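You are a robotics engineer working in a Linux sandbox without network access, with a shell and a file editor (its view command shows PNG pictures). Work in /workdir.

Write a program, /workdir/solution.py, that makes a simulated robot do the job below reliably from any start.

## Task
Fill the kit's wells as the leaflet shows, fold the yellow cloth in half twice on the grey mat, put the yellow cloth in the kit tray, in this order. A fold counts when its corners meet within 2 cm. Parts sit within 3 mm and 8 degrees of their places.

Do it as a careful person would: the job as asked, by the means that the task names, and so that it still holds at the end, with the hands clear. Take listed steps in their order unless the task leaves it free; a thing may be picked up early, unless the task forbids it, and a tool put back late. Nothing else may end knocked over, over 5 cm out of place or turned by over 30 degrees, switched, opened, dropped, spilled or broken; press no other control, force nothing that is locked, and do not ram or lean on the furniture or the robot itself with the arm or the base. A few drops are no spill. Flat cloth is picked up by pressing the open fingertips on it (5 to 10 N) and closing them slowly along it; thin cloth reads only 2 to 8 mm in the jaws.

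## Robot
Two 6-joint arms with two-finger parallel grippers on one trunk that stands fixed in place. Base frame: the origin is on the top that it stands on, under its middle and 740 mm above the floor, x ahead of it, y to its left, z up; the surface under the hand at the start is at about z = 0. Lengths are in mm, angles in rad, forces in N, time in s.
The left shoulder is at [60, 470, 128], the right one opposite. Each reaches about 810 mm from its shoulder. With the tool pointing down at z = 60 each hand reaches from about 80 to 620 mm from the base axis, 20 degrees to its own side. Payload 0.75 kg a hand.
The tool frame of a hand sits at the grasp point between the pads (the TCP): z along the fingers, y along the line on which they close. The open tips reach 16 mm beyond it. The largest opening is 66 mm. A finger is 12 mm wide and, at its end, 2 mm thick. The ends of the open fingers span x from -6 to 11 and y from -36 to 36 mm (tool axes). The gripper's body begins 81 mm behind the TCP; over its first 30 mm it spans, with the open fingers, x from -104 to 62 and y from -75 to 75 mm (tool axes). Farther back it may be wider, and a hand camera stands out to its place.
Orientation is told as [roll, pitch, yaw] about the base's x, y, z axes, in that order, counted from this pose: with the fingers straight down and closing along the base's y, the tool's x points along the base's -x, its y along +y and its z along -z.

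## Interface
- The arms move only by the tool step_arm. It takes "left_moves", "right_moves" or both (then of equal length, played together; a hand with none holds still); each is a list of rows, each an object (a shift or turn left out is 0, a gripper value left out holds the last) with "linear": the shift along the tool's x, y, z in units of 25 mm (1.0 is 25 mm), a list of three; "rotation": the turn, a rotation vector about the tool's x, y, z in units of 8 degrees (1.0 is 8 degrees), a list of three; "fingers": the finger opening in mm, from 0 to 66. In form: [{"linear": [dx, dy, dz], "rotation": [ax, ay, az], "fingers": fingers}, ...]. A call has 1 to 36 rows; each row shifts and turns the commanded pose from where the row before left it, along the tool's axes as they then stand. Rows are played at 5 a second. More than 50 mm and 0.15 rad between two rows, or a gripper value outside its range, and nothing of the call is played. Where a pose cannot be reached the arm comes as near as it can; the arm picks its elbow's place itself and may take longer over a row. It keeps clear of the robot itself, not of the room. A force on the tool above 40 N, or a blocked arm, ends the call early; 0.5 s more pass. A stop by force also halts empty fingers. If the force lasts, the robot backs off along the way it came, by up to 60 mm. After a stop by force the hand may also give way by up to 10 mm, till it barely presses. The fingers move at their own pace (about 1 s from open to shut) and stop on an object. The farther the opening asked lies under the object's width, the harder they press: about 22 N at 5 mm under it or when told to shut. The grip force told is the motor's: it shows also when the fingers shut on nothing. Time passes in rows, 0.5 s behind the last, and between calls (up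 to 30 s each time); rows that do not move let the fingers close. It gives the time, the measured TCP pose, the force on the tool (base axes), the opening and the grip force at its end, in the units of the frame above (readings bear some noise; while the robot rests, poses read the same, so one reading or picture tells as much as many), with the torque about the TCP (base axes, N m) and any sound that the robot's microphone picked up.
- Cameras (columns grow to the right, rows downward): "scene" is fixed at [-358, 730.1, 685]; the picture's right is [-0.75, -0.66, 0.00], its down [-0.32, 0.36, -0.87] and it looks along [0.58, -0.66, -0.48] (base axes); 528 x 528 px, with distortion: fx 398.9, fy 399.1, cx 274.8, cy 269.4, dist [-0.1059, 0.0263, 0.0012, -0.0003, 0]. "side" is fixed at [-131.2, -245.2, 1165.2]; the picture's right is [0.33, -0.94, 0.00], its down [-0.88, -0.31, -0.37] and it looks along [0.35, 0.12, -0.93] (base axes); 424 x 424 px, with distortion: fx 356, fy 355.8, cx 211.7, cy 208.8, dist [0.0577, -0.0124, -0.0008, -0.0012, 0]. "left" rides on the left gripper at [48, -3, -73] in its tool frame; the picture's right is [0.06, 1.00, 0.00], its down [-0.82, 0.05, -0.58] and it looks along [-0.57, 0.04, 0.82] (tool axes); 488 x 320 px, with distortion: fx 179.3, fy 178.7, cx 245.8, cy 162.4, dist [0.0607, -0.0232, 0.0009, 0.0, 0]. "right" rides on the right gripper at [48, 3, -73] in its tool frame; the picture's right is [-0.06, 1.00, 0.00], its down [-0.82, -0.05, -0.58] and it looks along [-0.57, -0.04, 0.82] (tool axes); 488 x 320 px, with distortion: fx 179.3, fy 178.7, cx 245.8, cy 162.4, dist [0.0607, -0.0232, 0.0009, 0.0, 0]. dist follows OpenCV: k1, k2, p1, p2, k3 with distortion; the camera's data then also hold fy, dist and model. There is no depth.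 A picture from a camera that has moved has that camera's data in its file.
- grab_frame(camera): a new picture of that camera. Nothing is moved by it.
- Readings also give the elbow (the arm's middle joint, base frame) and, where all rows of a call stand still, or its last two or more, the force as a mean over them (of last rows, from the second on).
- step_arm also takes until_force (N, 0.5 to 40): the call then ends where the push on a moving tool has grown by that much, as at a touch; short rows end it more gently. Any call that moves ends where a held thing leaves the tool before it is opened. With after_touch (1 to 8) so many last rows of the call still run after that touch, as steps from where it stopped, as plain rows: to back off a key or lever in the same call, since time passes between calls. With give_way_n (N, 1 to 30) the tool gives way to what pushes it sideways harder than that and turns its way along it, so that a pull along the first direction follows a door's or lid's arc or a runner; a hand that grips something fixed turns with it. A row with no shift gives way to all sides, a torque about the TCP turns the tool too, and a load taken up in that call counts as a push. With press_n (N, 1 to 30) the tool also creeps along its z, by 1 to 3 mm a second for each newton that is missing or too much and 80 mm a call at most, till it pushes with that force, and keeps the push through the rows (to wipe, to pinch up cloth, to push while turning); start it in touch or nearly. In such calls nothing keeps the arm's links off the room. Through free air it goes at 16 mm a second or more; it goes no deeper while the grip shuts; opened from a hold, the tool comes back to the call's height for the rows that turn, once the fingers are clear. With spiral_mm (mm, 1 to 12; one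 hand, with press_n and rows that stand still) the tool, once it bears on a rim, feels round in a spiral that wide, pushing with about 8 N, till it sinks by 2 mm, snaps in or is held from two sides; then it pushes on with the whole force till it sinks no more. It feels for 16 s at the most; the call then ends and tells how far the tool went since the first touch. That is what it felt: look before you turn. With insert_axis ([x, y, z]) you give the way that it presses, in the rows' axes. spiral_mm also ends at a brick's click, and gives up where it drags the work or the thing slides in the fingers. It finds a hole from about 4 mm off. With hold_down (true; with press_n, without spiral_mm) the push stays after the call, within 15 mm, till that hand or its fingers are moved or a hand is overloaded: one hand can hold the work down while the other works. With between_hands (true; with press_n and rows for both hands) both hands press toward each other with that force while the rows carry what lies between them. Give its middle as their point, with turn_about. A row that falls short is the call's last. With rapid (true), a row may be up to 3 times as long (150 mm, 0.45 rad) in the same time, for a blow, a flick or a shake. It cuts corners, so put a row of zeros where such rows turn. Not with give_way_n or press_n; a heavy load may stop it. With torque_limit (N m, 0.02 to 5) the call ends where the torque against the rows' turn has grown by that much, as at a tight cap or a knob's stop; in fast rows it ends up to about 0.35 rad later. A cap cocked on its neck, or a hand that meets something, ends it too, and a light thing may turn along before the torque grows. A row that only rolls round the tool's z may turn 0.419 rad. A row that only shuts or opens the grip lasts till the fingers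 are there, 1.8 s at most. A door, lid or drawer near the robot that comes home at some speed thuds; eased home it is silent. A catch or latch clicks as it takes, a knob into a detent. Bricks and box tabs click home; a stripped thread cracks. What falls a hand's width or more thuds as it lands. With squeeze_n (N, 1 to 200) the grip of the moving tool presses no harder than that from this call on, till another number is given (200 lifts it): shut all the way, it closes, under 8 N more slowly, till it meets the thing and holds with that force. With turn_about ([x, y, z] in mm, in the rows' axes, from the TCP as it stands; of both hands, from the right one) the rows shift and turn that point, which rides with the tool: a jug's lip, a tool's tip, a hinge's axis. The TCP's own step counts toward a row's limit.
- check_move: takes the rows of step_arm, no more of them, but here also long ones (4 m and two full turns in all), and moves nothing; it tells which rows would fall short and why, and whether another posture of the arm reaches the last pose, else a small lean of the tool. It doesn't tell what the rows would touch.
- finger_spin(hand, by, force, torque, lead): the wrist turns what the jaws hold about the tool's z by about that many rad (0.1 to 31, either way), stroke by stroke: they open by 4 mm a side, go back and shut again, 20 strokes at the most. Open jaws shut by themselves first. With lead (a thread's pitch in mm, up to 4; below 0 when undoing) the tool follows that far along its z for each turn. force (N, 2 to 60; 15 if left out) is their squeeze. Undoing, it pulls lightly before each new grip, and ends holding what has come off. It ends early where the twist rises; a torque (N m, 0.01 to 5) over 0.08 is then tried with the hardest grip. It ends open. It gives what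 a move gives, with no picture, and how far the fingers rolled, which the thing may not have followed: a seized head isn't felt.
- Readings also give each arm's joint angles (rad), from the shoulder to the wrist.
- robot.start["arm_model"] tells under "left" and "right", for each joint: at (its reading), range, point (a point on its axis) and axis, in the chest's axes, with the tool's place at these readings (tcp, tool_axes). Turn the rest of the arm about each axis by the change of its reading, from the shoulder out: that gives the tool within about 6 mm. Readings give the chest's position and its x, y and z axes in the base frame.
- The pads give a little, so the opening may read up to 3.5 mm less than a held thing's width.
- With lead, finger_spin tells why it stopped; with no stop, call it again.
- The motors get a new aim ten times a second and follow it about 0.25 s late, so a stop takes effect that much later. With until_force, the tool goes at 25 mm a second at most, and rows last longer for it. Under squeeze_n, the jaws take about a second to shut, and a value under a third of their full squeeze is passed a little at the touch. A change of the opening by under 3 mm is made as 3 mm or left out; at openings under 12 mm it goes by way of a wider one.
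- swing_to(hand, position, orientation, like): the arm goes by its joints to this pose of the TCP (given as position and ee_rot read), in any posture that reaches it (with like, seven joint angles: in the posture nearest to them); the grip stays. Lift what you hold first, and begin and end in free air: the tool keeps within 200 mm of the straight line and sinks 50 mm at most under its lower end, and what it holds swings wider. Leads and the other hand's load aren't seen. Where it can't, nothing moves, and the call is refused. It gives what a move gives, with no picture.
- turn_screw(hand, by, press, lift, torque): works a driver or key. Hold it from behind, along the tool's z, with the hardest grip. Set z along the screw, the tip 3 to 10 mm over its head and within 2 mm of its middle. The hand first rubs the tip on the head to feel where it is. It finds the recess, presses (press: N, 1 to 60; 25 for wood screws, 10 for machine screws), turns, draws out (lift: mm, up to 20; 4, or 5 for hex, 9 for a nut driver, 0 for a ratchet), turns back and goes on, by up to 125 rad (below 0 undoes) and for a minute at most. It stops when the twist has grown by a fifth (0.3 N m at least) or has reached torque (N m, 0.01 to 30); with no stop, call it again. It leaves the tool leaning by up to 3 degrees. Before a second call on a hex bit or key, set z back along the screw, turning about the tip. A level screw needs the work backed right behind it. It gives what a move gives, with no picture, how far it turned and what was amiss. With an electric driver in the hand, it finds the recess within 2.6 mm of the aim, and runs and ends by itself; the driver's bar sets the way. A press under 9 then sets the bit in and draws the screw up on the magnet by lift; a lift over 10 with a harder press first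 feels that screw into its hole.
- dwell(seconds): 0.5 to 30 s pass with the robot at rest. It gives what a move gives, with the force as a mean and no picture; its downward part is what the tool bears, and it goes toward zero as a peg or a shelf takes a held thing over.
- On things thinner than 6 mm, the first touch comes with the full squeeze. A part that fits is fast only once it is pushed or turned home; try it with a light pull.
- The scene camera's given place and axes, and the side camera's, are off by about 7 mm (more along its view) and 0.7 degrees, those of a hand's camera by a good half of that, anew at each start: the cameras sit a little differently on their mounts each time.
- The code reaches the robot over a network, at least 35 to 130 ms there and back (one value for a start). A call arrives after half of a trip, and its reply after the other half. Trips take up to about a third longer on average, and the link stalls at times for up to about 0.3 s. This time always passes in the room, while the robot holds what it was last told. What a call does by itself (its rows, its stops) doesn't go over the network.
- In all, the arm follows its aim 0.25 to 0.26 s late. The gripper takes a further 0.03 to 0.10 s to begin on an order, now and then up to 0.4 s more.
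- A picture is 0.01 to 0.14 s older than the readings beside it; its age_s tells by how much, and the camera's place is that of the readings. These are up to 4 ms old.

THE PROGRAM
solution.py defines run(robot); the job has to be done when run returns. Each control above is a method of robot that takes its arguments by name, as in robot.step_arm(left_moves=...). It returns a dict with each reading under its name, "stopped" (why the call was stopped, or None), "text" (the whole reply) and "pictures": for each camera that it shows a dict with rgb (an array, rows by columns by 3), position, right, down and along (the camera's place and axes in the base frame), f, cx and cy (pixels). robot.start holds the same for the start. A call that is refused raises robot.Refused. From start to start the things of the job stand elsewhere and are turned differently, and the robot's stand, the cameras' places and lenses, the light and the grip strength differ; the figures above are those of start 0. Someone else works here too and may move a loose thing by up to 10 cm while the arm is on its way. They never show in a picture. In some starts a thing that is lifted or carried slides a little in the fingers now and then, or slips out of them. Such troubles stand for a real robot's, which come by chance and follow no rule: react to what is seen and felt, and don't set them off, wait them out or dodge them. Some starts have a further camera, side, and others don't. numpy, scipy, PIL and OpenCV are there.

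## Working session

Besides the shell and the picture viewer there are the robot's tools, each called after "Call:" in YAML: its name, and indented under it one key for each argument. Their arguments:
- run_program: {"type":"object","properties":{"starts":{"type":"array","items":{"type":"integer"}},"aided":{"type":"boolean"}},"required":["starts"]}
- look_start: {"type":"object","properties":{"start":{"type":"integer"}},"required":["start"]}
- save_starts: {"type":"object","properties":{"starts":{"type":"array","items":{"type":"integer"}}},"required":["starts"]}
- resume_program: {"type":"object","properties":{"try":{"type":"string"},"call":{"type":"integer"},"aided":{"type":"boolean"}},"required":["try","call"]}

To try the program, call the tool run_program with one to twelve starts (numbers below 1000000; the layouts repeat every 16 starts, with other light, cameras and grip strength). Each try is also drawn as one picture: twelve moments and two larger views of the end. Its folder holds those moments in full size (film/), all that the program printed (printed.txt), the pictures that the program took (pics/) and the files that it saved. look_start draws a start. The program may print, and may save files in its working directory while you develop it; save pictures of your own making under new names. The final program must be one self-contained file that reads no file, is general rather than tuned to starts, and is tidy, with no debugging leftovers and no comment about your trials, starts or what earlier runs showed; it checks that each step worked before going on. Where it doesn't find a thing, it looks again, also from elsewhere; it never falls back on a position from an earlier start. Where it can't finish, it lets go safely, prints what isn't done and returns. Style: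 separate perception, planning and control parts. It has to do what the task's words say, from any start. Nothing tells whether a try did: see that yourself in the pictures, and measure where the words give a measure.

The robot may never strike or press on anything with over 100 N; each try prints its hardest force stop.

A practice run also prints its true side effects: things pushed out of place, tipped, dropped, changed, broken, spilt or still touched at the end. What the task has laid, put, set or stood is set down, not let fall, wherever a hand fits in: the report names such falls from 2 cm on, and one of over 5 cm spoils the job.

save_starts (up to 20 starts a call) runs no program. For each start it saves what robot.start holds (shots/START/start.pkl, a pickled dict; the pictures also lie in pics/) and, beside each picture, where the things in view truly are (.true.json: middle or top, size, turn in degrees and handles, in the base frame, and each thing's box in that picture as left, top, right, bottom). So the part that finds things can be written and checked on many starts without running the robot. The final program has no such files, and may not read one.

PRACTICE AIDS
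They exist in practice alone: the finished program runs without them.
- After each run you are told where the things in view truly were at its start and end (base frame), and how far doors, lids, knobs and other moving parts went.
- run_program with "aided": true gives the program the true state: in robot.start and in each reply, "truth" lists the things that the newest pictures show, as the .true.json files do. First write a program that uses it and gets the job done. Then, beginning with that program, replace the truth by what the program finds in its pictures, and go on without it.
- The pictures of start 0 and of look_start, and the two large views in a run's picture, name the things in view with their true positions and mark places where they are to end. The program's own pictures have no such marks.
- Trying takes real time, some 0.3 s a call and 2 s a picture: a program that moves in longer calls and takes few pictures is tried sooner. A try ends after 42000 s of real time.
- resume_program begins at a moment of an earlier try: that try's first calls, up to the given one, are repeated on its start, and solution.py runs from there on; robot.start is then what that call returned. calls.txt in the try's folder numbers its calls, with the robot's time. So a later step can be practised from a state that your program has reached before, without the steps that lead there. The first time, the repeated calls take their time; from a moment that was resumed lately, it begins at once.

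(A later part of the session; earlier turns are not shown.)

```bash
cd /workdir && for s in 158 159 160 161 162; do echo "== $s"; grep -E "ARCH|RESULT|HINDERED|STOP|FORCED|skim|LOOK" runs/040_start$s/log.txt | awk '/first fold/{f=1} f' | grep -v -E "skim . z [0-9.]+ gap 0.0$|gap 0.0 . z [0-9.]+ gap 0.0" | sed -E 's/^\[[0-9]+ /[/; s/RESULT //; s/, /,/g' | cut -c1-190; done
```

```text
== 158
[330s] first fold pairs [6,15,293,293,296,296] C [[-134,147,5],[-125,-145,18],[-127,-148,4],[-129,147,2]] 18.0 | seen 49 [147,148,297,298] 0.7 3.8 ok
[330s] ARCH {'right': 22,'left': 14.5} 5
[395s] second fold pairs [3,7,8,17,18,20] C [[-114,-86,9],[-100,-92,1],[-117,-87,2],[-117,-84,8]] 17.0 | seen 25 [147,150,154,156] 3.6 5.1 ok
[429s] smooth pairs [5,7,9,17,18,20] C [[-128,-71,10],[-114,-76,1],[-131,-72,2],[-131,-68,8]] 15.0 | seen 25 [147,149,155,155] 3.8 5.1 ok
[429s] FORCED
[490s] skim l z 4.2 gap 3.0
[508s] LOOK peel 4 [[200,446,1],[154,175,4],[159,160,1],[194,306,2]] [16,136,140,150,274,288] 0.41 37.0 | seen 39 [150,151,209,293] 29.1 8.6 not
[535s] skim r z 8.0 gap 0.0 l z 5.6 gap 2.3
[557s] skim r z 3.9 gap 2.6
[586s] LOOK spread near 4 [[78,345,24],[63,80,1],[339,85,5],[326,308,2]] [224,251,266,276,348,369] 0.72 34.0 | seen 68 [241,250,251,252] 2.2 25.3 not
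[615s] LOOK pull 4 [[139,305,21],[104,18,7],[395,-3,4],[388,235,1]] [238,260,290,293,358,401] 0.85 25.0 | seen 81 [257,265,273,295] 8.2 27.9 not
[672s] LOOK spread away 4 [[119,6,4],[401,35,2],[347,311,1],[110,302,1]] [237,281,284,295,381,394] 0.91 22.0 | seen 87 [262,267,291,296] 1.4 13.7 not
[693s] LOOK slide near 4 [[55,23,4],[347,29,8],[347,318,1],[54,319,1]] [289,292,293,296,412,415] 1.0 8.0 | seen 96 [290,292,294,297] 1.0 3.3 ok
[745s] first fold pairs [5,12,294,297,297,300] C [[-126,-151,12],[-125,-148,1],[-129,149,1],[-133,146,1]] 12.0 | seen 49 [147,148,293,304] 2.4 5.4 ok
[745s] ARCH {'right': 22,'left': 13} 0
[811s] second fold pairs [4,5,8,16,19,22] C [[-90,-101,1],[-92,-100,5],[-109,-90,4],[-94,-96,6]] 23.0 | seen 26 [148,153,154,159] 4.6 12.7 not
[860s] skim l z 5.2 gap 1.0
[878s] LOOK peel 4 [[157,183,1],[159,183,5],[177,190,3],[165,186,5]] [4,7,9,13,19,21] 0.27 19.0 | seen 26 [146,154,159,163] 5.3 11.2 not
== 159
[352s] first fold pairs [3,12,293,294,295,296] C [[-137,143,4],[-123,-150,17],[-127,-151,6],[-134,144,3]] 17.0 | seen 48 [148,148,289,297] 2.2 7.6 ok
[352s] ARCH {'right': 22,'left': 13} 0
[426s] second fold pairs [4,5,6,8,10,11] C [[-110,-90,10],[-106,-86,1],[-111,-88,2],[-113,-88,8]] 13.0 | seen 25 [147,148,151,152] 1.8 2.3 ok
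[463s] smooth pairs [4,5,6,8,10,10] C [[-128,-75,10],[-124,-71,1],[-129,-73,2],[-131,-73,8]] 14.0 | seen 25 [147,147,149,150] 1.3 1.7 ok
[497s] stow pairs [2,3,7,9,9,9] C [[-133,-68,14],[-132,-66,5],[-134,-65,6],[-135,-66,13]] 17.0 | seen 24 [146,147,147,150] 1.4 1.6 ok
[497s] FORCED
[542s] skim r z 9.5 gap 1.7
[565s] LOOK peel 4 [[13,-156,15],[15,-154,5],[16,-152,6],[15,-151,13]] [2,6,7,9,10,10] 0.26 20.0 | seen 25 [144,149,152,154] 1.7 3.3 not
[616s] skim r z 9.7 gap 1.9
[640s] LOOK peel 4 [[198,216,1],[83,-9,4],[90,-38,4],[206,-23,1]] [30,117,124,239,252,276] 0.41 30.0 | seen 38 [112,166,233,280] 22.9 17.0 not
[677s] skim r z 6.7 gap 0.0 l z 5.3 gap 3.6
[707s] skim r z 4.1 gap 2.3
[740s] LOOK spread near 4 [[40,328,25],[73,84,1],[314,72,1],[306,369,1]] [241,248,271,297,369,375] 0.8 32.0 | seen 78 [246,256,262,304] 7.4 19.8 not
[762s] LOOK slide away 4 [[79,351,7],[86,79,1],[373,68,1],[367,364,1]] [272,287,288,296,400,408] 0.93 25.0 | seen 89 [266,278,296,298] 9.2 19.8 not
[783s] LOOK slide near 4 [[21,346,6],[61,58,5],[343,89,1],[309,377,1]] [284,290,290,291,405,412] 0.98 12.0 | seen 94 [287,292,294,296] 2.5 8.2 ok
[831s] first fold pairs [4,5,292,293,297,298] C [[-131,141,4],[-119,-152,6],[-121,-156,5],[-133,140,1]] 11.0 | seen 48 [145,146,296,297] 1.4 3.2 ok
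[831s] ARCH {'right': 22,'left': 14.5} 5
[906s] second fold pairs [5,7,8,13,13,17] C [[-109,-84,8],[-98,-87,1],[-111,-86,1],[-114,-84,4]] 18.0 | seen 25 [147,150,151,155] 3.0 3.0 ok
[942s] smooth pairs [4,7,8,11,12,14] C [[-130,-66,8],[-122,-71,1],[-133,-69,1],[-136,-66,4]] 17.0 | seen 25 [146,148,151,152] 2.6 3.3 ok
[979s] stow pairs [5,5,6,7,10,10] C [[-137,-57,13],[-133,-61,5],[-138,-59,6],[-141,-56,9]] 18.0 | seen 24 [145,146,150,151] 1.9 2.9 ok
== 160
[325s] first fold pairs [5,11,291,295,296,300] C [[-116,-157,11],[-116,-152,1],[-129,142,1],[-133,139,2]] 11.0 | seen 49 [147,148,297,298] 1.5 4.5 ok
[325s] ARCH {'right': 22,'left': 14.5} 5
[390s] second fold pairs [5,7,8,9,10,14] C [[-106,-92,1],[-112,-87,4],[-119,-90,6],[-113,-90,8]] 16.0 | seen 25 [148,149,152,155] 1.9 2.5 ok
[425s] smooth pairs [4,5,6,10,12,15] C [[-121,-74,1],[-129,-69,4],[-134,-70,6],[-129,-71,8]] 15.0 | seen 25 [147,150,151,151] 0.7 3.0 ok
[425s] FORCED
[468s] skim l z 5.0 gap 0.8
[486s] LOOK peel 4 [[135,123,1],[143,127,4],[145,132,6],[141,126,8]] [5,6,7,9,10,14] 0.27 17.0 | seen 26 [146,150,156,160] 1.6 5.7 not
[525s] skim l z 4.6 gap 0.4
[550s] skim l z 4.4 gap 2.3
[568s] LOOK peel 4 [[146,169,2],[153,158,1],[174,326,1],[162,369,1]] [13,45,160,169,201,211] 0.4 30.0 | seen 38 [139,152,223,255] 12.3 9.5 not
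[607s] skim l z 7.8 gap 0.0 r z 3.9 gap 2.5
[617s] skim l z 3.3 gap 3.4
[646s] LOOK spread near 4 [[50,88,1],[282,96,1],[339,321,1],[102,288,1]] [207,232,233,239,263,372] 0.8 35.0 | seen 76 [253,260,261,261] 5.9 23.7 not
[667s] LOOK slide away 4 [[107,69,1],[311,111,1],[392,327,1],[125,290,1]] [208,221,231,257,269,385] 0.85 20.0 | seen 82 [253,255,276,299] 12.6 19.4 not
[688s] LOOK slide near 4 [[48,68,1],[282,98,1],[339,341,1],[86,281,1]] [217,236,250,260,268,399] 0.92 17.0 | seen 88 [254,283,289,301] 10.1 21.3 not
[709s] LOOK slide away 4 [[106,63,1],[311,104,1],[398,335,1],[135,281,1]] [209,219,248,249,268,399] 0.91 18.0 | seen 86 [250,253,299,313] 18.3 22.6 not
[731s] LOOK pull 4 [[168,-29,1],[373,18,1],[434,273,1],[149,262,1]] [210,262,286,292,331,402] 0.93 24.0 | seen 88 [253,292,294,298] 7.8 9.9 not
[784s] LOOK spread near 4 [[65,61,1],[334,46,1],[348,335,1],[117,349,3]] [231,270,289,292,372,394] 0.89 22.0 | seen 86 [260,265,294,294] 0.7 4.9 not
[805s] LOOK slide away 4 [[102,57,6],[387,37,1],[406,328,1],[118,348,1]] [286,289,291,292,407,411] 0.99 11.0 | seen 95 [288,293,293,294] 0.7 5.6 ok
[857s] first fold pairs [5,8,294,295,296,297] C [[-120,-149,10],[-122,-148,5],[-124,147,1],[-132,146,1]] 13.0 | seen 48 [145,148,290,301] 2.6 4.4 ok
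[857s] ARCH {'right': 22,'left': 13} 0
[923s] second fold pairs [5,5,9,11,11,13] C [[-92,-93,1],[-103,-91,1],[-105,-95,2],[-102,-99,4]] 17.0 | seen 25 [146,151,152,154] 2.5 4.1 ok
[957s] smooth pairs [4,5,10,10,10,11] C [[-121,-71,1],[-132,-68,1],[-131,-72,2],[-130,-76,4]] 16.0 | seen 25 [147,150,151,153] 1.8 3.1 ok
[990s] stow pairs [2,3,5,7,8,9] C [[-130,-67,5],[-138,-64,5],[-137,-64,7],[-136,-66,9]] 19.0 | seen 24 [146,148,148,149] 1.0 2.5 ok
== 161
[363s] first fold pairs [3,3,296,296,299,299] C [[-130,146,4],[-121,-149,5],[-120,-152,4],[-129,147,1]] 11.0 | seen 49 [147,148,294,301] 1.9 4.2 ok
[363s] ARCH {'right': 22,'left': 13} 0
[428s] second fold pairs [5,7,8,9,14,16] C [[-104,-98,5],[-91,-94,1],[-100,-93,1],[-107,-98,1]] 27.0 | seen 25 [146,151,152,152] 2.6 3.2 ok
[462s] smooth pairs [4,6,7,9,10,13] C [[-134,-65,7],[-126,-64,1],[-135,-62,1],[-138,-64,3]] 17.0 | seen 25 [147,149,150,152] 2.3 3.0 ok
[462s] FORCED
[505s] skim l z 4.9 gap 2.0
[523s] LOOK peel 4 [[197,443,4],[154,159,2],[156,154,1],[156,305,1]] [5,144,146,151,287,292] 0.42 30.0 | seen 39 [106,157,261,297] 28.3 14.4 not
[556s] skim r z 7.2 gap 0.0 l z 5.4 gap 2.4
[567s] skim r z 6.3 gap 7.2
[601s] LOOK spread near 4 [[62,339,1],[65,56,1],[77,49,1],[197,205,1]] [14,190,197,199,283,290] 0.49 27.0 | seen 46 [105,225,225,310] 29.7 17.4 not
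[626s] LOOK pull 4 [[121,154,1],[271,-95,4],[298,-86,1],[278,130,1]] [29,159,216,225,292,299] 0.54 25.0 | seen 50 [119,216,239,319] 25.6 16.6 not
[682s] LOOK spread near 4 [[73,344,1],[61,58,1],[72,66,11],[291,219,1]] [17,252,267,278,281,286] 0.52 31.0 | seen 49 [68,247,267,307] 40.1 30.5 not
[706s] LOOK pull 4 [[145,133,1],[274,-117,1],[310,-101,1],[379,158,1]] [40,235,268,282,287,295] 0.54 24.0 | seen 50 [98,235,238,301] 28.7 26.1 not
[762s] LOOK spread near 4 [[93,350,15],[63,71,1],[68,61,8],[257,244,1]] [13,196,260,263,281,290] 0.49 27.0 | seen 46 [72,240,245,327] 41.9 33.8 not
[786s] LOOK pull 4 [[158,135,11],[272,-111,1],[290,-119,2],[369,134,1]] [20,211,264,265,272,287] 0.53 20.0 | seen 49 [80,246,251,311] 33.2 30.7 not
[835s] LOOK spread near 4 [[84,343,14],[49,78,2],[301,56,1],[278,333,1]] [195,253,267,277,342,360] 0.78 30.0 | seen 74 [226,235,291,295] 2.1 15.0 not
== 162
[425s] first fold pairs [4,5,296,296,298,298] C [[-136,147,3],[-130,-149,9],[-128,-151,6],[-131,147,1]] 13.0 | seen 49 [148,149,295,299] 0.9 2.9 ok
[425s] ARCH {'right': 22,'left': 14.5} 5
[490s] second fold pairs [4,6,9,12,12,14] C [[-110,-96,6],[-102,-89,1],[-114,-90,1],[-115,-93,3]] 17.0 | seen 25 [147,151,153,153] 1.6 2.6 ok
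[521s] smooth pairs [4,5,8,10,11,12] C [[-130,-75,7],[-122,-71,1],[-133,-71,1],[-134,-73,4]] 15.0 | seen 25 [148,150,151,152] 0.6 2.7 ok
[554s] stow pairs [3,3,5,6,7,8] C [[-141,-61,10],[-137,-60,5],[-143,-59,6],[-144,-60,9]] 17.0 | seen 24 [146,147,149,150] 1.7 2.0 ok
[554s] FORCED
[598s] skim r z 9.1 gap 2.4
[620s] LOOK peel 4 [[206,212,1],[81,-12,2],[79,-26,1],[243,-35,1]] [14,163,164,250,257,270] 0.42 35.0 | seen 39 [126,163,236,272] 16.0 16.9 not
[651s] skim l z 6.1 gap 2.2 r z 7.3 gap 0.0
[684s] skim r z 5.7 gap 2.0
[717s] LOOK spread near 4 [[70,350,27],[31,94,3],[309,58,1],[312,355,1]] [244,261,281,297,378,384] 0.84 30.0 | seen 80 [246,257,268,305] 9.0 15.8 not
[738s] LOOK slide away 4 [[87,351,2],[73,75,4],[369,55,1],[374,352,1]] [276,287,296,297,409,409] 0.96 14.0 | seen 92 [272,289,295,298] 3.6 3.7 not
[758s] LOOK slide near 4 [[32,363,1],[24,74,4],[317,65,1],[320,358,1]] [288,289,293,293,410,412] 0.98 11.0 | seen 93 [283,291,292,295] 1.7 6.9 not
[778s] LOOK slide away 4 [[85,346,2],[81,67,5],[377,58,1],[374,355,1]] [279,289,296,297,410,411] 0.98 12.0 | seen 93 [275,293,295,297] 2.6 3.7 not
[800s] LOOK pull 4 [[22,243,1],[90,-42,4],[378,31,1],[301,316,1]] [288,293,295,297,414,416] 1.0 9.0 | seen 95 [289,293,293,296] 0.7 5.6 ok
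[852s] first fold pairs [2,8,294,295,298,299] C [[-134,145,2],[-127,-150,7],[-124,-154,1],[-134,143,1]] 11.0 | seen 48 [147,147,292,297] 1.3 4.7 ok
[852s] ARCH {'right': 22,'left': 13} 0
[916s] second fold pairs [4,8,9,12,13,17] C [[-100,-103,8],[-91,-108,1],[-105,-105,2],[-108,-104,4]] 21.0 | seen 25 [146,149,152,152] 2.6 3.9 ok
[950s] smooth pairs [5,13,17,17,30,34] C [[-101,-92,5],[-115,-82,1],[-128,-79,2],[-131,-76,4]] 18.0 | seen 26 [143,149,159,163] 7.3 13.0 not
[997s] skim l z 6.1 gap 0.2
[1009s] skim l z 4.8 gap 2.6
[1027s] LOOK peel 4 [[231,431,1],[154,169,3],[154,158,1],[173,312,1]] [11,133,144,155,273,284] 0.42 30.0 | seen 40 [109,157,263,269] 7.4 19.4 not
```

```bash
cd /workdir && for s in 151 154 155 156 157; do echo "== $s"; grep -E "\] (smooth|stow|clasp|stands r [^l]*$|RESULT (second|smooth|stow))" runs/040_start$s/log.txt | sed -E 's/^\[[0-9]+ /[/; s/RESULT //; s/, /,/g; s/\| seen.*//' | grep -v hang | cut -c1-150; done
```

```text
== 151
[395s] second fold pairs [5,7,9,12,14,16] C [[-106,-85,1],[-120,-76,3],[-119,-80,5],[-114,-86,6]] 24.0 
[408s] stands r [-0.8 -0.  -1.3]
[408s] clasp down [[-133,-72,1],[-146,-62,3],[-145,-67,5],[-139,-73,6]] [[0,0,4]] [38.1] 25.0
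[410s] smooth pinch [[-117,-70,1],[-130,-61,4],[-129,-65,5],[-117,-71,8]] [[0,0,9]] [3.0] 29.0
[414s] smooth land [[-124,-67,1],[-137,-57,4],[-135,-61,5],[-118,-69,7]] [[0,0,11]] [3.0] 34.0
[418s] smooth left [[-139,-62,1],[-152,-52,4],[-151,-55,6],[-123,-69,6]] [[0,0,79]] [15.9] 32.0
[426s] smooth pairs [4,14,16,18,31,33] C [[-124,-67,1],[-137,-58,4],[-135,-61,6],[-108,-75,6]] 32.0 
[718s] second fold pairs [3,5,7,10,15,16] C [[-96,-106,1],[-104,-104,6],[-110,-101,6],[-108,-100,8]] 20.0 
[735s] stands r [-0.2  1.6  0.1]
[735s] clasp down [[-130,-79,1],[-137,-75,6],[-143,-72,6],[-139,-72,8]] [[0,0,6]] [38.1] 19.0
[737s] smooth pinch [[-118,-77,1],[-125,-73,6],[-132,-70,6],[-129,-70,8]] [[0,0,6]] [3.3] 29.0
[742s] smooth land [[-120,-76,1],[-128,-71,6],[-132,-67,6],[-130,-67,7]] [[0,0,11]] [3.3] 28.0
[746s] smooth left [[-136,-73,1],[-144,-68,6],[-149,-63,6],[-147,-64,7]] [[0,0,84]] [16.3] 16.0
[754s] smooth pairs [2,5,7,11,16,17] C [[-121,-78,1],[-129,-73,6],[-134,-68,6],[-132,-69,7]] 16.0 
== 154
[519s] second fold pairs [4,6,6,8,8,8] C [[-107,-92,7],[-107,-90,1],[-113,-90,2],[-114,-88,5]] 19.0 
[534s] stands r [ 1.2  0.6 -0.4]
[534s] clasp down [[-136,-75,7],[-136,-73,1],[-142,-73,2],[-142,-70,5]] [[0,0,5]] [37.8] 19.0
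[536s] smooth pinch [[-113,-76,5],[-121,-69,1],[-128,-70,2],[-128,-67,5]] [[0,0,5]] [3.8] 28.0
[541s] smooth land [[-114,-75,3],[-128,-66,1],[-134,-66,2],[-135,-62,6]] [[0,0,9]] [3.8] 33.0
[545s] smooth left [[-130,-74,2],[-145,-65,1],[-151,-65,1],[-151,-62,6]] [[0,0,81]] [16.8] 21.0
[554s] smooth pairs [6,7,9,18,23,25] C [[-113,-75,2],[-128,-66,1],[-135,-66,1],[-134,-62,6]] 21.0 
== 155
[330s] second fold pairs [5,5,5,11,11,15] C [[-109,-95,6],[-100,-96,1],[-110,-96,1],[-114,-93,4]] 16.0 
[343s] stands r [-0.1  0.6 -0.3]
[343s] clasp down [[-142,-72,6],[-132,-74,1],[-143,-72,1],[-146,-69,4]] [[0,0,5]] [37.7] 15.0
[345s] smooth pinch [[-103,-88,3],[-117,-74,1],[-127,-74,1],[-131,-69,3]] [[0,0,7]] [3.3] 35.0
[350s] smooth land [[-106,-88,3],[-121,-74,1],[-131,-73,1],[-135,-69,4]] [[0,0,9]] [3.3] 35.0
[354s] smooth left [[-120,-85,3],[-135,-72,1],[-145,-70,1],[-149,-67,4]] [[0,0,84]] [16.3] 19.0
[363s] smooth pairs [6,10,15,20,29,34] C [[-105,-88,3],[-120,-75,1],[-130,-73,1],[-134,-70,4]] 19.0 
[698s] second fold pairs [6,6,10,11,16,16] C [[-106,-99,5],[-105,-94,1],[-115,-93,2],[-120,-91,3]] 21.0 
== 156
[403s] second fold pairs [4,7,15,15,20,21] C [[-110,-86,5],[-93,-97,1],[-100,-98,2],[-112,-88,2]] 21.0 
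[756s] second fold pairs [4,7,7,14,16,20] C [[-107,-94,5],[-92,-92,1],[-106,-94,1],[-112,-90,2]] 18.0 
[773s] stands r [-0.8  0.  -2.1]
[773s] clasp down [[-143,-69,5],[-127,-69,1],[-141,-69,1],[-147,-64,2]] [[0,0,4]] [38.2] 18.0
[775s] smooth pinch [[-131,-69,4],[-116,-69,1],[-130,-70,1],[-134,-65,2]] [[0,0,6]] [4.0] 24.0
[778s] smooth land [[-131,-72,5],[-119,-73,1],[-132,-73,2],[-135,-68,3]] [[0,0,9]] [3.8] 24.0
[782s] smooth left [[-145,-71,5],[-132,-71,1],[-145,-71,2],[-148,-66,3]] [[0,0,82]] [16.7] 17.0
[791s] smooth pairs [3,6,6,13,13,17] C [[-131,-73,5],[-119,-73,1],[-131,-73,2],[-135,-68,3]] 17.0 
[807s] stands r [-0.9  0.1 -0.7]
[807s] clasp down [[-142,-68,5],[-130,-69,1],[-143,-69,2],[-146,-64,3]] [[0,0,5]] [38.0] 17.0
[810s] stow pinch [[-109,-80,5],[-113,-73,1],[-125,-73,2],[-128,-68,3]] [[0,0,6]] [3.4] 35.0
[816s] stow land [[-103,-86,7],[-129,-70,5],[-133,-71,7],[-135,-66,8]] [[0,0,13]] [3.2] 42.0
[820s] stow left [[-119,-92,5],[-152,-71,5],[-156,-72,7],[-158,-67,8]] [[0,0,87]] [16.4] 23.0
[826s] stow pairs [5,5,8,39,42,46] C [[-103,-81,5],[-134,-57,5],[-138,-58,7],[-140,-53,8]] 23.0 
[837s] stands r [ 0.3 -0.4 -0.3]
== 157
[403s] second fold pairs [4,6,8,12,13,16] C [[-94,-101,1],[-106,-99,4],[-109,-101,6],[-103,-98,9]] 18.0 
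[417s] stands r [ 0.3 -0.2  0.6]
[417s] clasp down [[-131,-73,1],[-142,-69,4],[-146,-71,6],[-139,-69,9]] [[0,0,6]] [38.1] 18.0
[419s] smooth pinch [[-118,-73,1],[-130,-67,4],[-134,-69,5],[-128,-68,9]] [[0,0,8]] [4.5] 23.0
[423s] smooth land [[-123,-72,1],[-135,-67,4],[-138,-68,6],[-131,-66,8]] [[0,0,9]] [3.4] 26.0
[428s] smooth left [[-139,-70,1],[-149,-65,4],[-153,-65,6],[-146,-64,8]] [[0,0,83]] [16.5] 16.0
[436s] smooth pairs [4,5,7,12,13,16] C [[-123,-72,1],[-134,-66,4],[-137,-67,6],[-131,-66,8]] 16.0 
```

```bash
cd /workdir && ls && wc -l src/*.py
```

```text
dev
exps
old
pics
runs
shots
solution.py
src
start0
   254 src/10_geometry.py
    55 src/20_parts.py
   222 src/30_views.py
   196 src/35_scene.py
   133 src/40_find_parts.py
   165 src/45_find_cloth.py
   225 src/50_paths.py
   447 src/55_cloth_plans.py
   267 src/60_control.py
   148 src/65_grips.py
    49 src/80_job.py
   168 src/82_kit.py
   107 src/84_cloth.py
  2436 total
```

```bash
cd /workdir && cat src/84_cloth.py src/65_grips.py
```

```text
# ======================================================================================
# The job: the cloth
# ======================================================================================

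class Cloth:
    """Opens and folds the cloth and lays it in the tray, judging from its outline after each move what has to come next."""

    FOLDS_AFTER = {"pull": 0, "spread away": 0, "spread near": 0, "first fold": 1, "peel": 1, "second fold": 2}
    MOST_MOVES = 80

    def __init__(self, driver, scene, outline):
        self.driver, self.scene, self.outline = driver, scene, outline
        self.grips, self.planner = Grips(driver, scene), ClothPlanner(driver.arms, scene)
        self.folds, self.spoilt, self.made, self.left_at = 0, False, [], []
        self.moves_left = self.MOST_MOVES
        self.look(outline.centre)

    def fold_twice(self):
        self.work_till(lambda: in_a_row(self.made, "smooth") and not self.spoilt)

    def stow(self):
        """Lays the packet in the tray, and tells whether its folds have held."""
        self.work_till(lambda: self.spoilt or self.outline.lies_in_bay(self.scene.tray))
        return not self.spoilt

    def work_till(self, is_done):
        failures, shifted = 0, False
        while self.moves_left:
            self.moves_left -= 1
            moves = list(itertools.islice(self.planner.next_moves(self.outline, self.folds, self.spoilt, self.made, self.left_at), failures + 1))
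            if not moves:
                if self.spoilt or not self.folds:
                    raise Unfinished("the hands can't get at the cloth")
                self.spoilt = True
                continue
            move, spot = moves[-1], self.outline.centre
            LOG("MOVE", move.kind, round(merit_of(move.sweeps)), {n: (s.poses[0](TIP), np.round(s.poses[0].R[:, 2] * 100), np.round(s.poses[-1].R[:, 2] * 100)) for n, s in move.sweeps.items()})
            try:
                self.grips.approach(move.sweeps)
                shifted = not shifted and any(self.outline.has_moved(self.driver.look(name)) for name in move.sweeps)
                if not shifted:
                    self.make(move)
                    failures, spot = 0, move.middle
            except Hindered as reason:
                LOG("HINDERED", reason)
                failures += 1
            self.look(spot)
            self.spoilt = self.folds > 0 and (self.spoilt or not self.outline.has_folds(self.folds))
            if is_done():
                return
        raise Unfinished("the cloth doesn't come to lie as it should")

    def make(self, move):
        try:
            self.grips.drag(move) if move.is_drag else self.grips.lay(move)
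        except Hindered:
            self.grips.give_up(move.sweeps)
            raise
        self.folds = self.FOLDS_AFTER.get(move.kind, self.folds)
        self.made = [move.kind] if self.spoilt else self.made + [move.kind]
        self.left_at = [move.sweeps[name].poses[-1](TIP) for name in sorted(move.sweeps)]

    def look(self, spot):
        """Finds the cloth's outline round a spot; looks on where it goes out of sight, and elsewhere if it isn't there."""
        views, elsewhere, unsure = [], list(SEARCH_SPOTS), 0
        while unsure < 3:
            name = "right" if spot[1] < -100 else "left"
            self.grips.park(OTHER[name])
            for pose in cloth_lookouts(self.driver.arms[name], spot, (150, 90, 70)[self.folds]):
                with contextlib.suppress(Hindered):
                    self.driver.swing(self.scene, name, pose, FULL_GAP)
                views.append(self.driver.look(name))
            self.outline = Outline(views, self.scene, spot, 400, 2)
            if self.outline.area < 0.05 * CLOTH_SIDE ** 2:
                if not elsewhere:
                    raise Unfinished("the cloth can't be found")
                spot, views = elsewhere.pop(), []
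            elif self.outline.sure.mean() > 0.97:
                break
            else:
                spot, unsure = self.outline.points[~self.outline.sure].mean(0), unsure + 1
        LOOKED(self, len(views))


# ======================================================================================
# The job as a whole
# ======================================================================================

def run(robot):
    driver, undone = Driver(robot), ["fill the wells", "fold the cloth twice", "put the folded cloth in the tray"]
    try:
        scene, outline = survey(driver)
        kit = Kit(driver, scene)
        kit.fill()
        undone.pop(0)
        cloth, stowed = Cloth(driver, scene, outline), False
        while not stowed:
            cloth.fold_twice()
            kit.check_tray()
            stowed = cloth.stow()
        print("Done: the wells are filled, and the cloth is folded twice and lies in the tray.")
    except (Unfinished, robot.Refused) as reason:
        print(f"Not done: {', '.join(undone)}.  Reason: {reason}.")
        with contextlib.suppress(robot.Refused):
            driver.retire()


class Grips:
    """The hands as they drag, pinch, carry and release the cloth."""

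    def __init__(self, driver, scene):
        self.driver, self.scene, self.hands = driver, scene, driver.hands

    def park(self, name):
        """Takes a hand out of the other's way; that one gives way first if it has to."""
        try:
            if norm(self.hands[name].goal.p - PARKS[name].p) > 30:
                self.driver.swing(self.scene, name, PARKS[name], FULL_GAP)
        except Hindered:
            for each in (OTHER[name], name):
                self.driver.swing(self.scene, each, PARKS[each], FULL_GAP)

    def approach(self, sweeps):
        """Brings the hands above their first stops."""
        if "right" not in sweeps:
            self.park("right")
        elif norm((self.hands["left"].goal.p - sweeps["right"].poses[0].p)[:2]) < 300:
            self.park("left")
        for name in sorted(sweeps, reverse=True):
            self.driver.swing(self.scene, name, sweeps[name].poses[0].shifted(HOVER * Z), sweeps[name].gap)

    def hover(self, sweeps, height):
        goals = {name: sweep.poses[0].shifted(height * Z) for name, sweep in sweeps.items()}
        if any(norm(self.hands[name].goal.p - goal.p) > 1 for name, goal in goals.items()) and self.driver.move(goals, speed=120):
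            raise Hindered("a hand met something")

    def set_down(self, sweeps, tolerance, force):
        """Presses the fingertips on the cloth with a force; with none, they just stand at their height."""
        above = {name: sweep.poses[0].shifted(12 * Z) for name, sweep in sweeps.items()}
        self.hover(sweeps, 32)
        for name in sweeps:
            self.hands[name].accept()
        if self.driver.move(above, speed=50):
            raise Hindered("a hand met something")
        self.driver.settle(above, tolerance=tolerance, tries=4, upright=0 if force else 1)
        self.driver.move({name: sweep.poses[0] for name, sweep in sweeps.items()}, speed=25)
        LOG("touch", *[f"{name[0]} {(sweep.poses[0].inverse()(self.hands[name].pose(TIP)) - TIP) * [1, -sweep.side, -1]}" for name, sweep in sweeps.items()])
        if force:
            self.driver.press(sweeps, force)
        else:
            self.driver.settle({name: sweep.poses[0] for name, sweep in sweeps.items()}, tolerance=1.6, upright=1.6)
            LOG("stands", *[f"{name[0]} {self.hands[name].pose(TIP) - sweep.poses[0](TIP)}" for name, sweep in sweeps.items()])

    def drag(self, move):
        """Draws the cloth along under the fingertips."""
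        self.set_down(move.sweeps, 3.0, move.force)
        self.driver.move({name: sweep.poses[1] for name, sweep in move.sweeps.items()}, speed=60)
        self.driver.relax()
        self.lift(move.sweeps)

    def lay(self, move):
        """Grasps the cloth, takes it through the stops and lets go."""
        if move.kind == "second fold":
            self.pinch_in_turn(move.sweeps, move.force)
        elif move.kind in ("smooth", "stow"):
            self.clasp(move.sweeps, move.force)
        elif move.force:
            self.pinch(move.sweeps, move.force)
        else:
            self.skim(move.sweeps)
        SNAP(move.kind + " pinch")
        self.carry(move.sweeps, slice(1, move.summit + 1))
        SNAP(move.kind + " hang")
        self.carry(move.sweeps, slice(move.summit + 1, None))
        self.driver.settle({name: sweep.poses[-1] for name, sweep in move.sweeps.items()}, tolerance=1.5, tries=2, upright=1)
        SNAP(move.kind + " land")
        self.let_go(move.sweeps, PACKET_DRAW if move.kind in ("second fold", "smooth") else DRAW_OFF)
        SNAP(move.kind + " left")

    def pinch(self, sweeps, force):
        """Presses the open fingertips on the cloth and shuts them along it."""
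        self.set_down(sweeps, 1.0, force)
        self.driver.shut_slowly(sweeps)
        self.check_hold(sweeps)

    def skim(self, sweeps):
        """Shuts the fingers a little lower each time till they catch something, which so is the top layer alone."""
        self.set_down(sweeps, 1.0, 0)
        goals = {name: sweep.poses[0] for name, sweep in sweeps.items()}
        while goals:
            self.driver.shut_slowly(goals)
            LOG("skim", *[f"{name[0]} z {self.hands[name].pose(hand_points(8))[:, 2].min():.1f} gap {self.hands[name].gap}" for name in goals])
            goals = {name: goal.shifted(-LAYER / 2 * Z) for name, goal in goals.items() if self.hands[name].gap < 0.7 and goal(TIP)[2] > 0}
            if goals:
                self.driver.grip({name: sweeps[name].gap for name in goals})
                self.driver.settle(goals, tolerance=1.6, upright=2)
        self.check_hold(sweeps)

    def pinch_in_turn(self, sweeps, force):
        """Pinches the closed edge and draws it on, so that the table's drag arches both layers up to the open edge, and shuts on them there."""
        right, left = sweeps["right"], sweeps["left"]
        self.hover(sweeps, 45)
        self.pinch({"right": right}, force)
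        raised = right.poses[0].shifted(ARCH_HEIGHTS["right"] * Z)
        self.driver.move({"right": [raised, right.poses[1]], "left": [self.hands["left"].goal, left.poses[1].shifted(40 * Z)]}, 40, {"left": ARCH_GAP})
        SNAP("tent")
        self.driver.move({"left": left.poses[1]}, speed=50)
        self.driver.settle({"left": left.poses[1]}, tolerance=1.5, tries=2, upright=1)
        SNAP("tent down")
        if ARCH_SINK:
            self.driver.shut_slowly(["left"], 26)
            self.driver.settle({"left": left.poses[1].shifted(-ARCH_SINK * Z)}, tolerance=1.5, tries=2, upright=1)
            SNAP("tent sunk")
        self.driver.shut_slowly(["left"])
        self.check_hold(sweeps)

    def clasp(self, sweeps, force):
        """Shuts the outer finger on a fold that lies before the inner one."""
        self.set_down(sweeps, 1.2, force)
        SNAP("clasp down")
        self.driver.slide_fingers({name: sweep.side for name, sweep in sweeps.items()}, 0)
        self.check_hold(sweeps)

    def check_hold(self, names):
        self.driver.relax()
        LOG("pinched", *[f"{name[0]} {round(self.hands[name].force[2])}N gap {self.hands[name].gap}" for name in names])
        if min(self.hands[name].gap for name in names) < 0.7:
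            raise Hindered("a hand has missed the cloth")

    def carry(self, sweeps, stops):
        """Takes the hands through some of their stops together, to the end even if the cloth slips from one."""
        routes = {name: sweep.poses[stops] for name, sweep in sweeps.items()}
        for _ in range(4):
            if not self.driver.move(routes, speed=105):
                return
            passed = min(np.argmin([norm(pose.p - self.hands[name].pose.p) for pose in route]) for name, route in routes.items())
            routes = {name: route[passed:] for name, route in routes.items()}

    def let_go(self, sweeps, draw):
        """Opens the hands a little and draws them on by some way, so that the pinched ridge leans or falls over as a fold."""
        self.driver.grip({name: self.hands[name].gap + RELEASE_GAP for name in sweeps})
        self.driver.move({name: self.hands[name].goal.shifted(3 * Z - draw * sweep.side * unit(sweep.poses[-1].R[:, 1] * [1, 1, 0]))
                          for name, sweep in sweeps.items()}, speed=60)
        self.lift(sweeps)

    def give_up(self, sweeps):
        """Smooths out what the hands have pinched, and leaves them clear of it."""
        self.driver.relax()
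        self.driver.slide_fingers(dict.fromkeys(sweeps, 0), max(sweep.gap for sweep in sweeps.values()) + 4)
        self.lift(sweeps)

    def lift(self, names):
        self.driver.move({name: self.hands[name].goal.shifted(70 * Z) for name in names}, speed=80)
```

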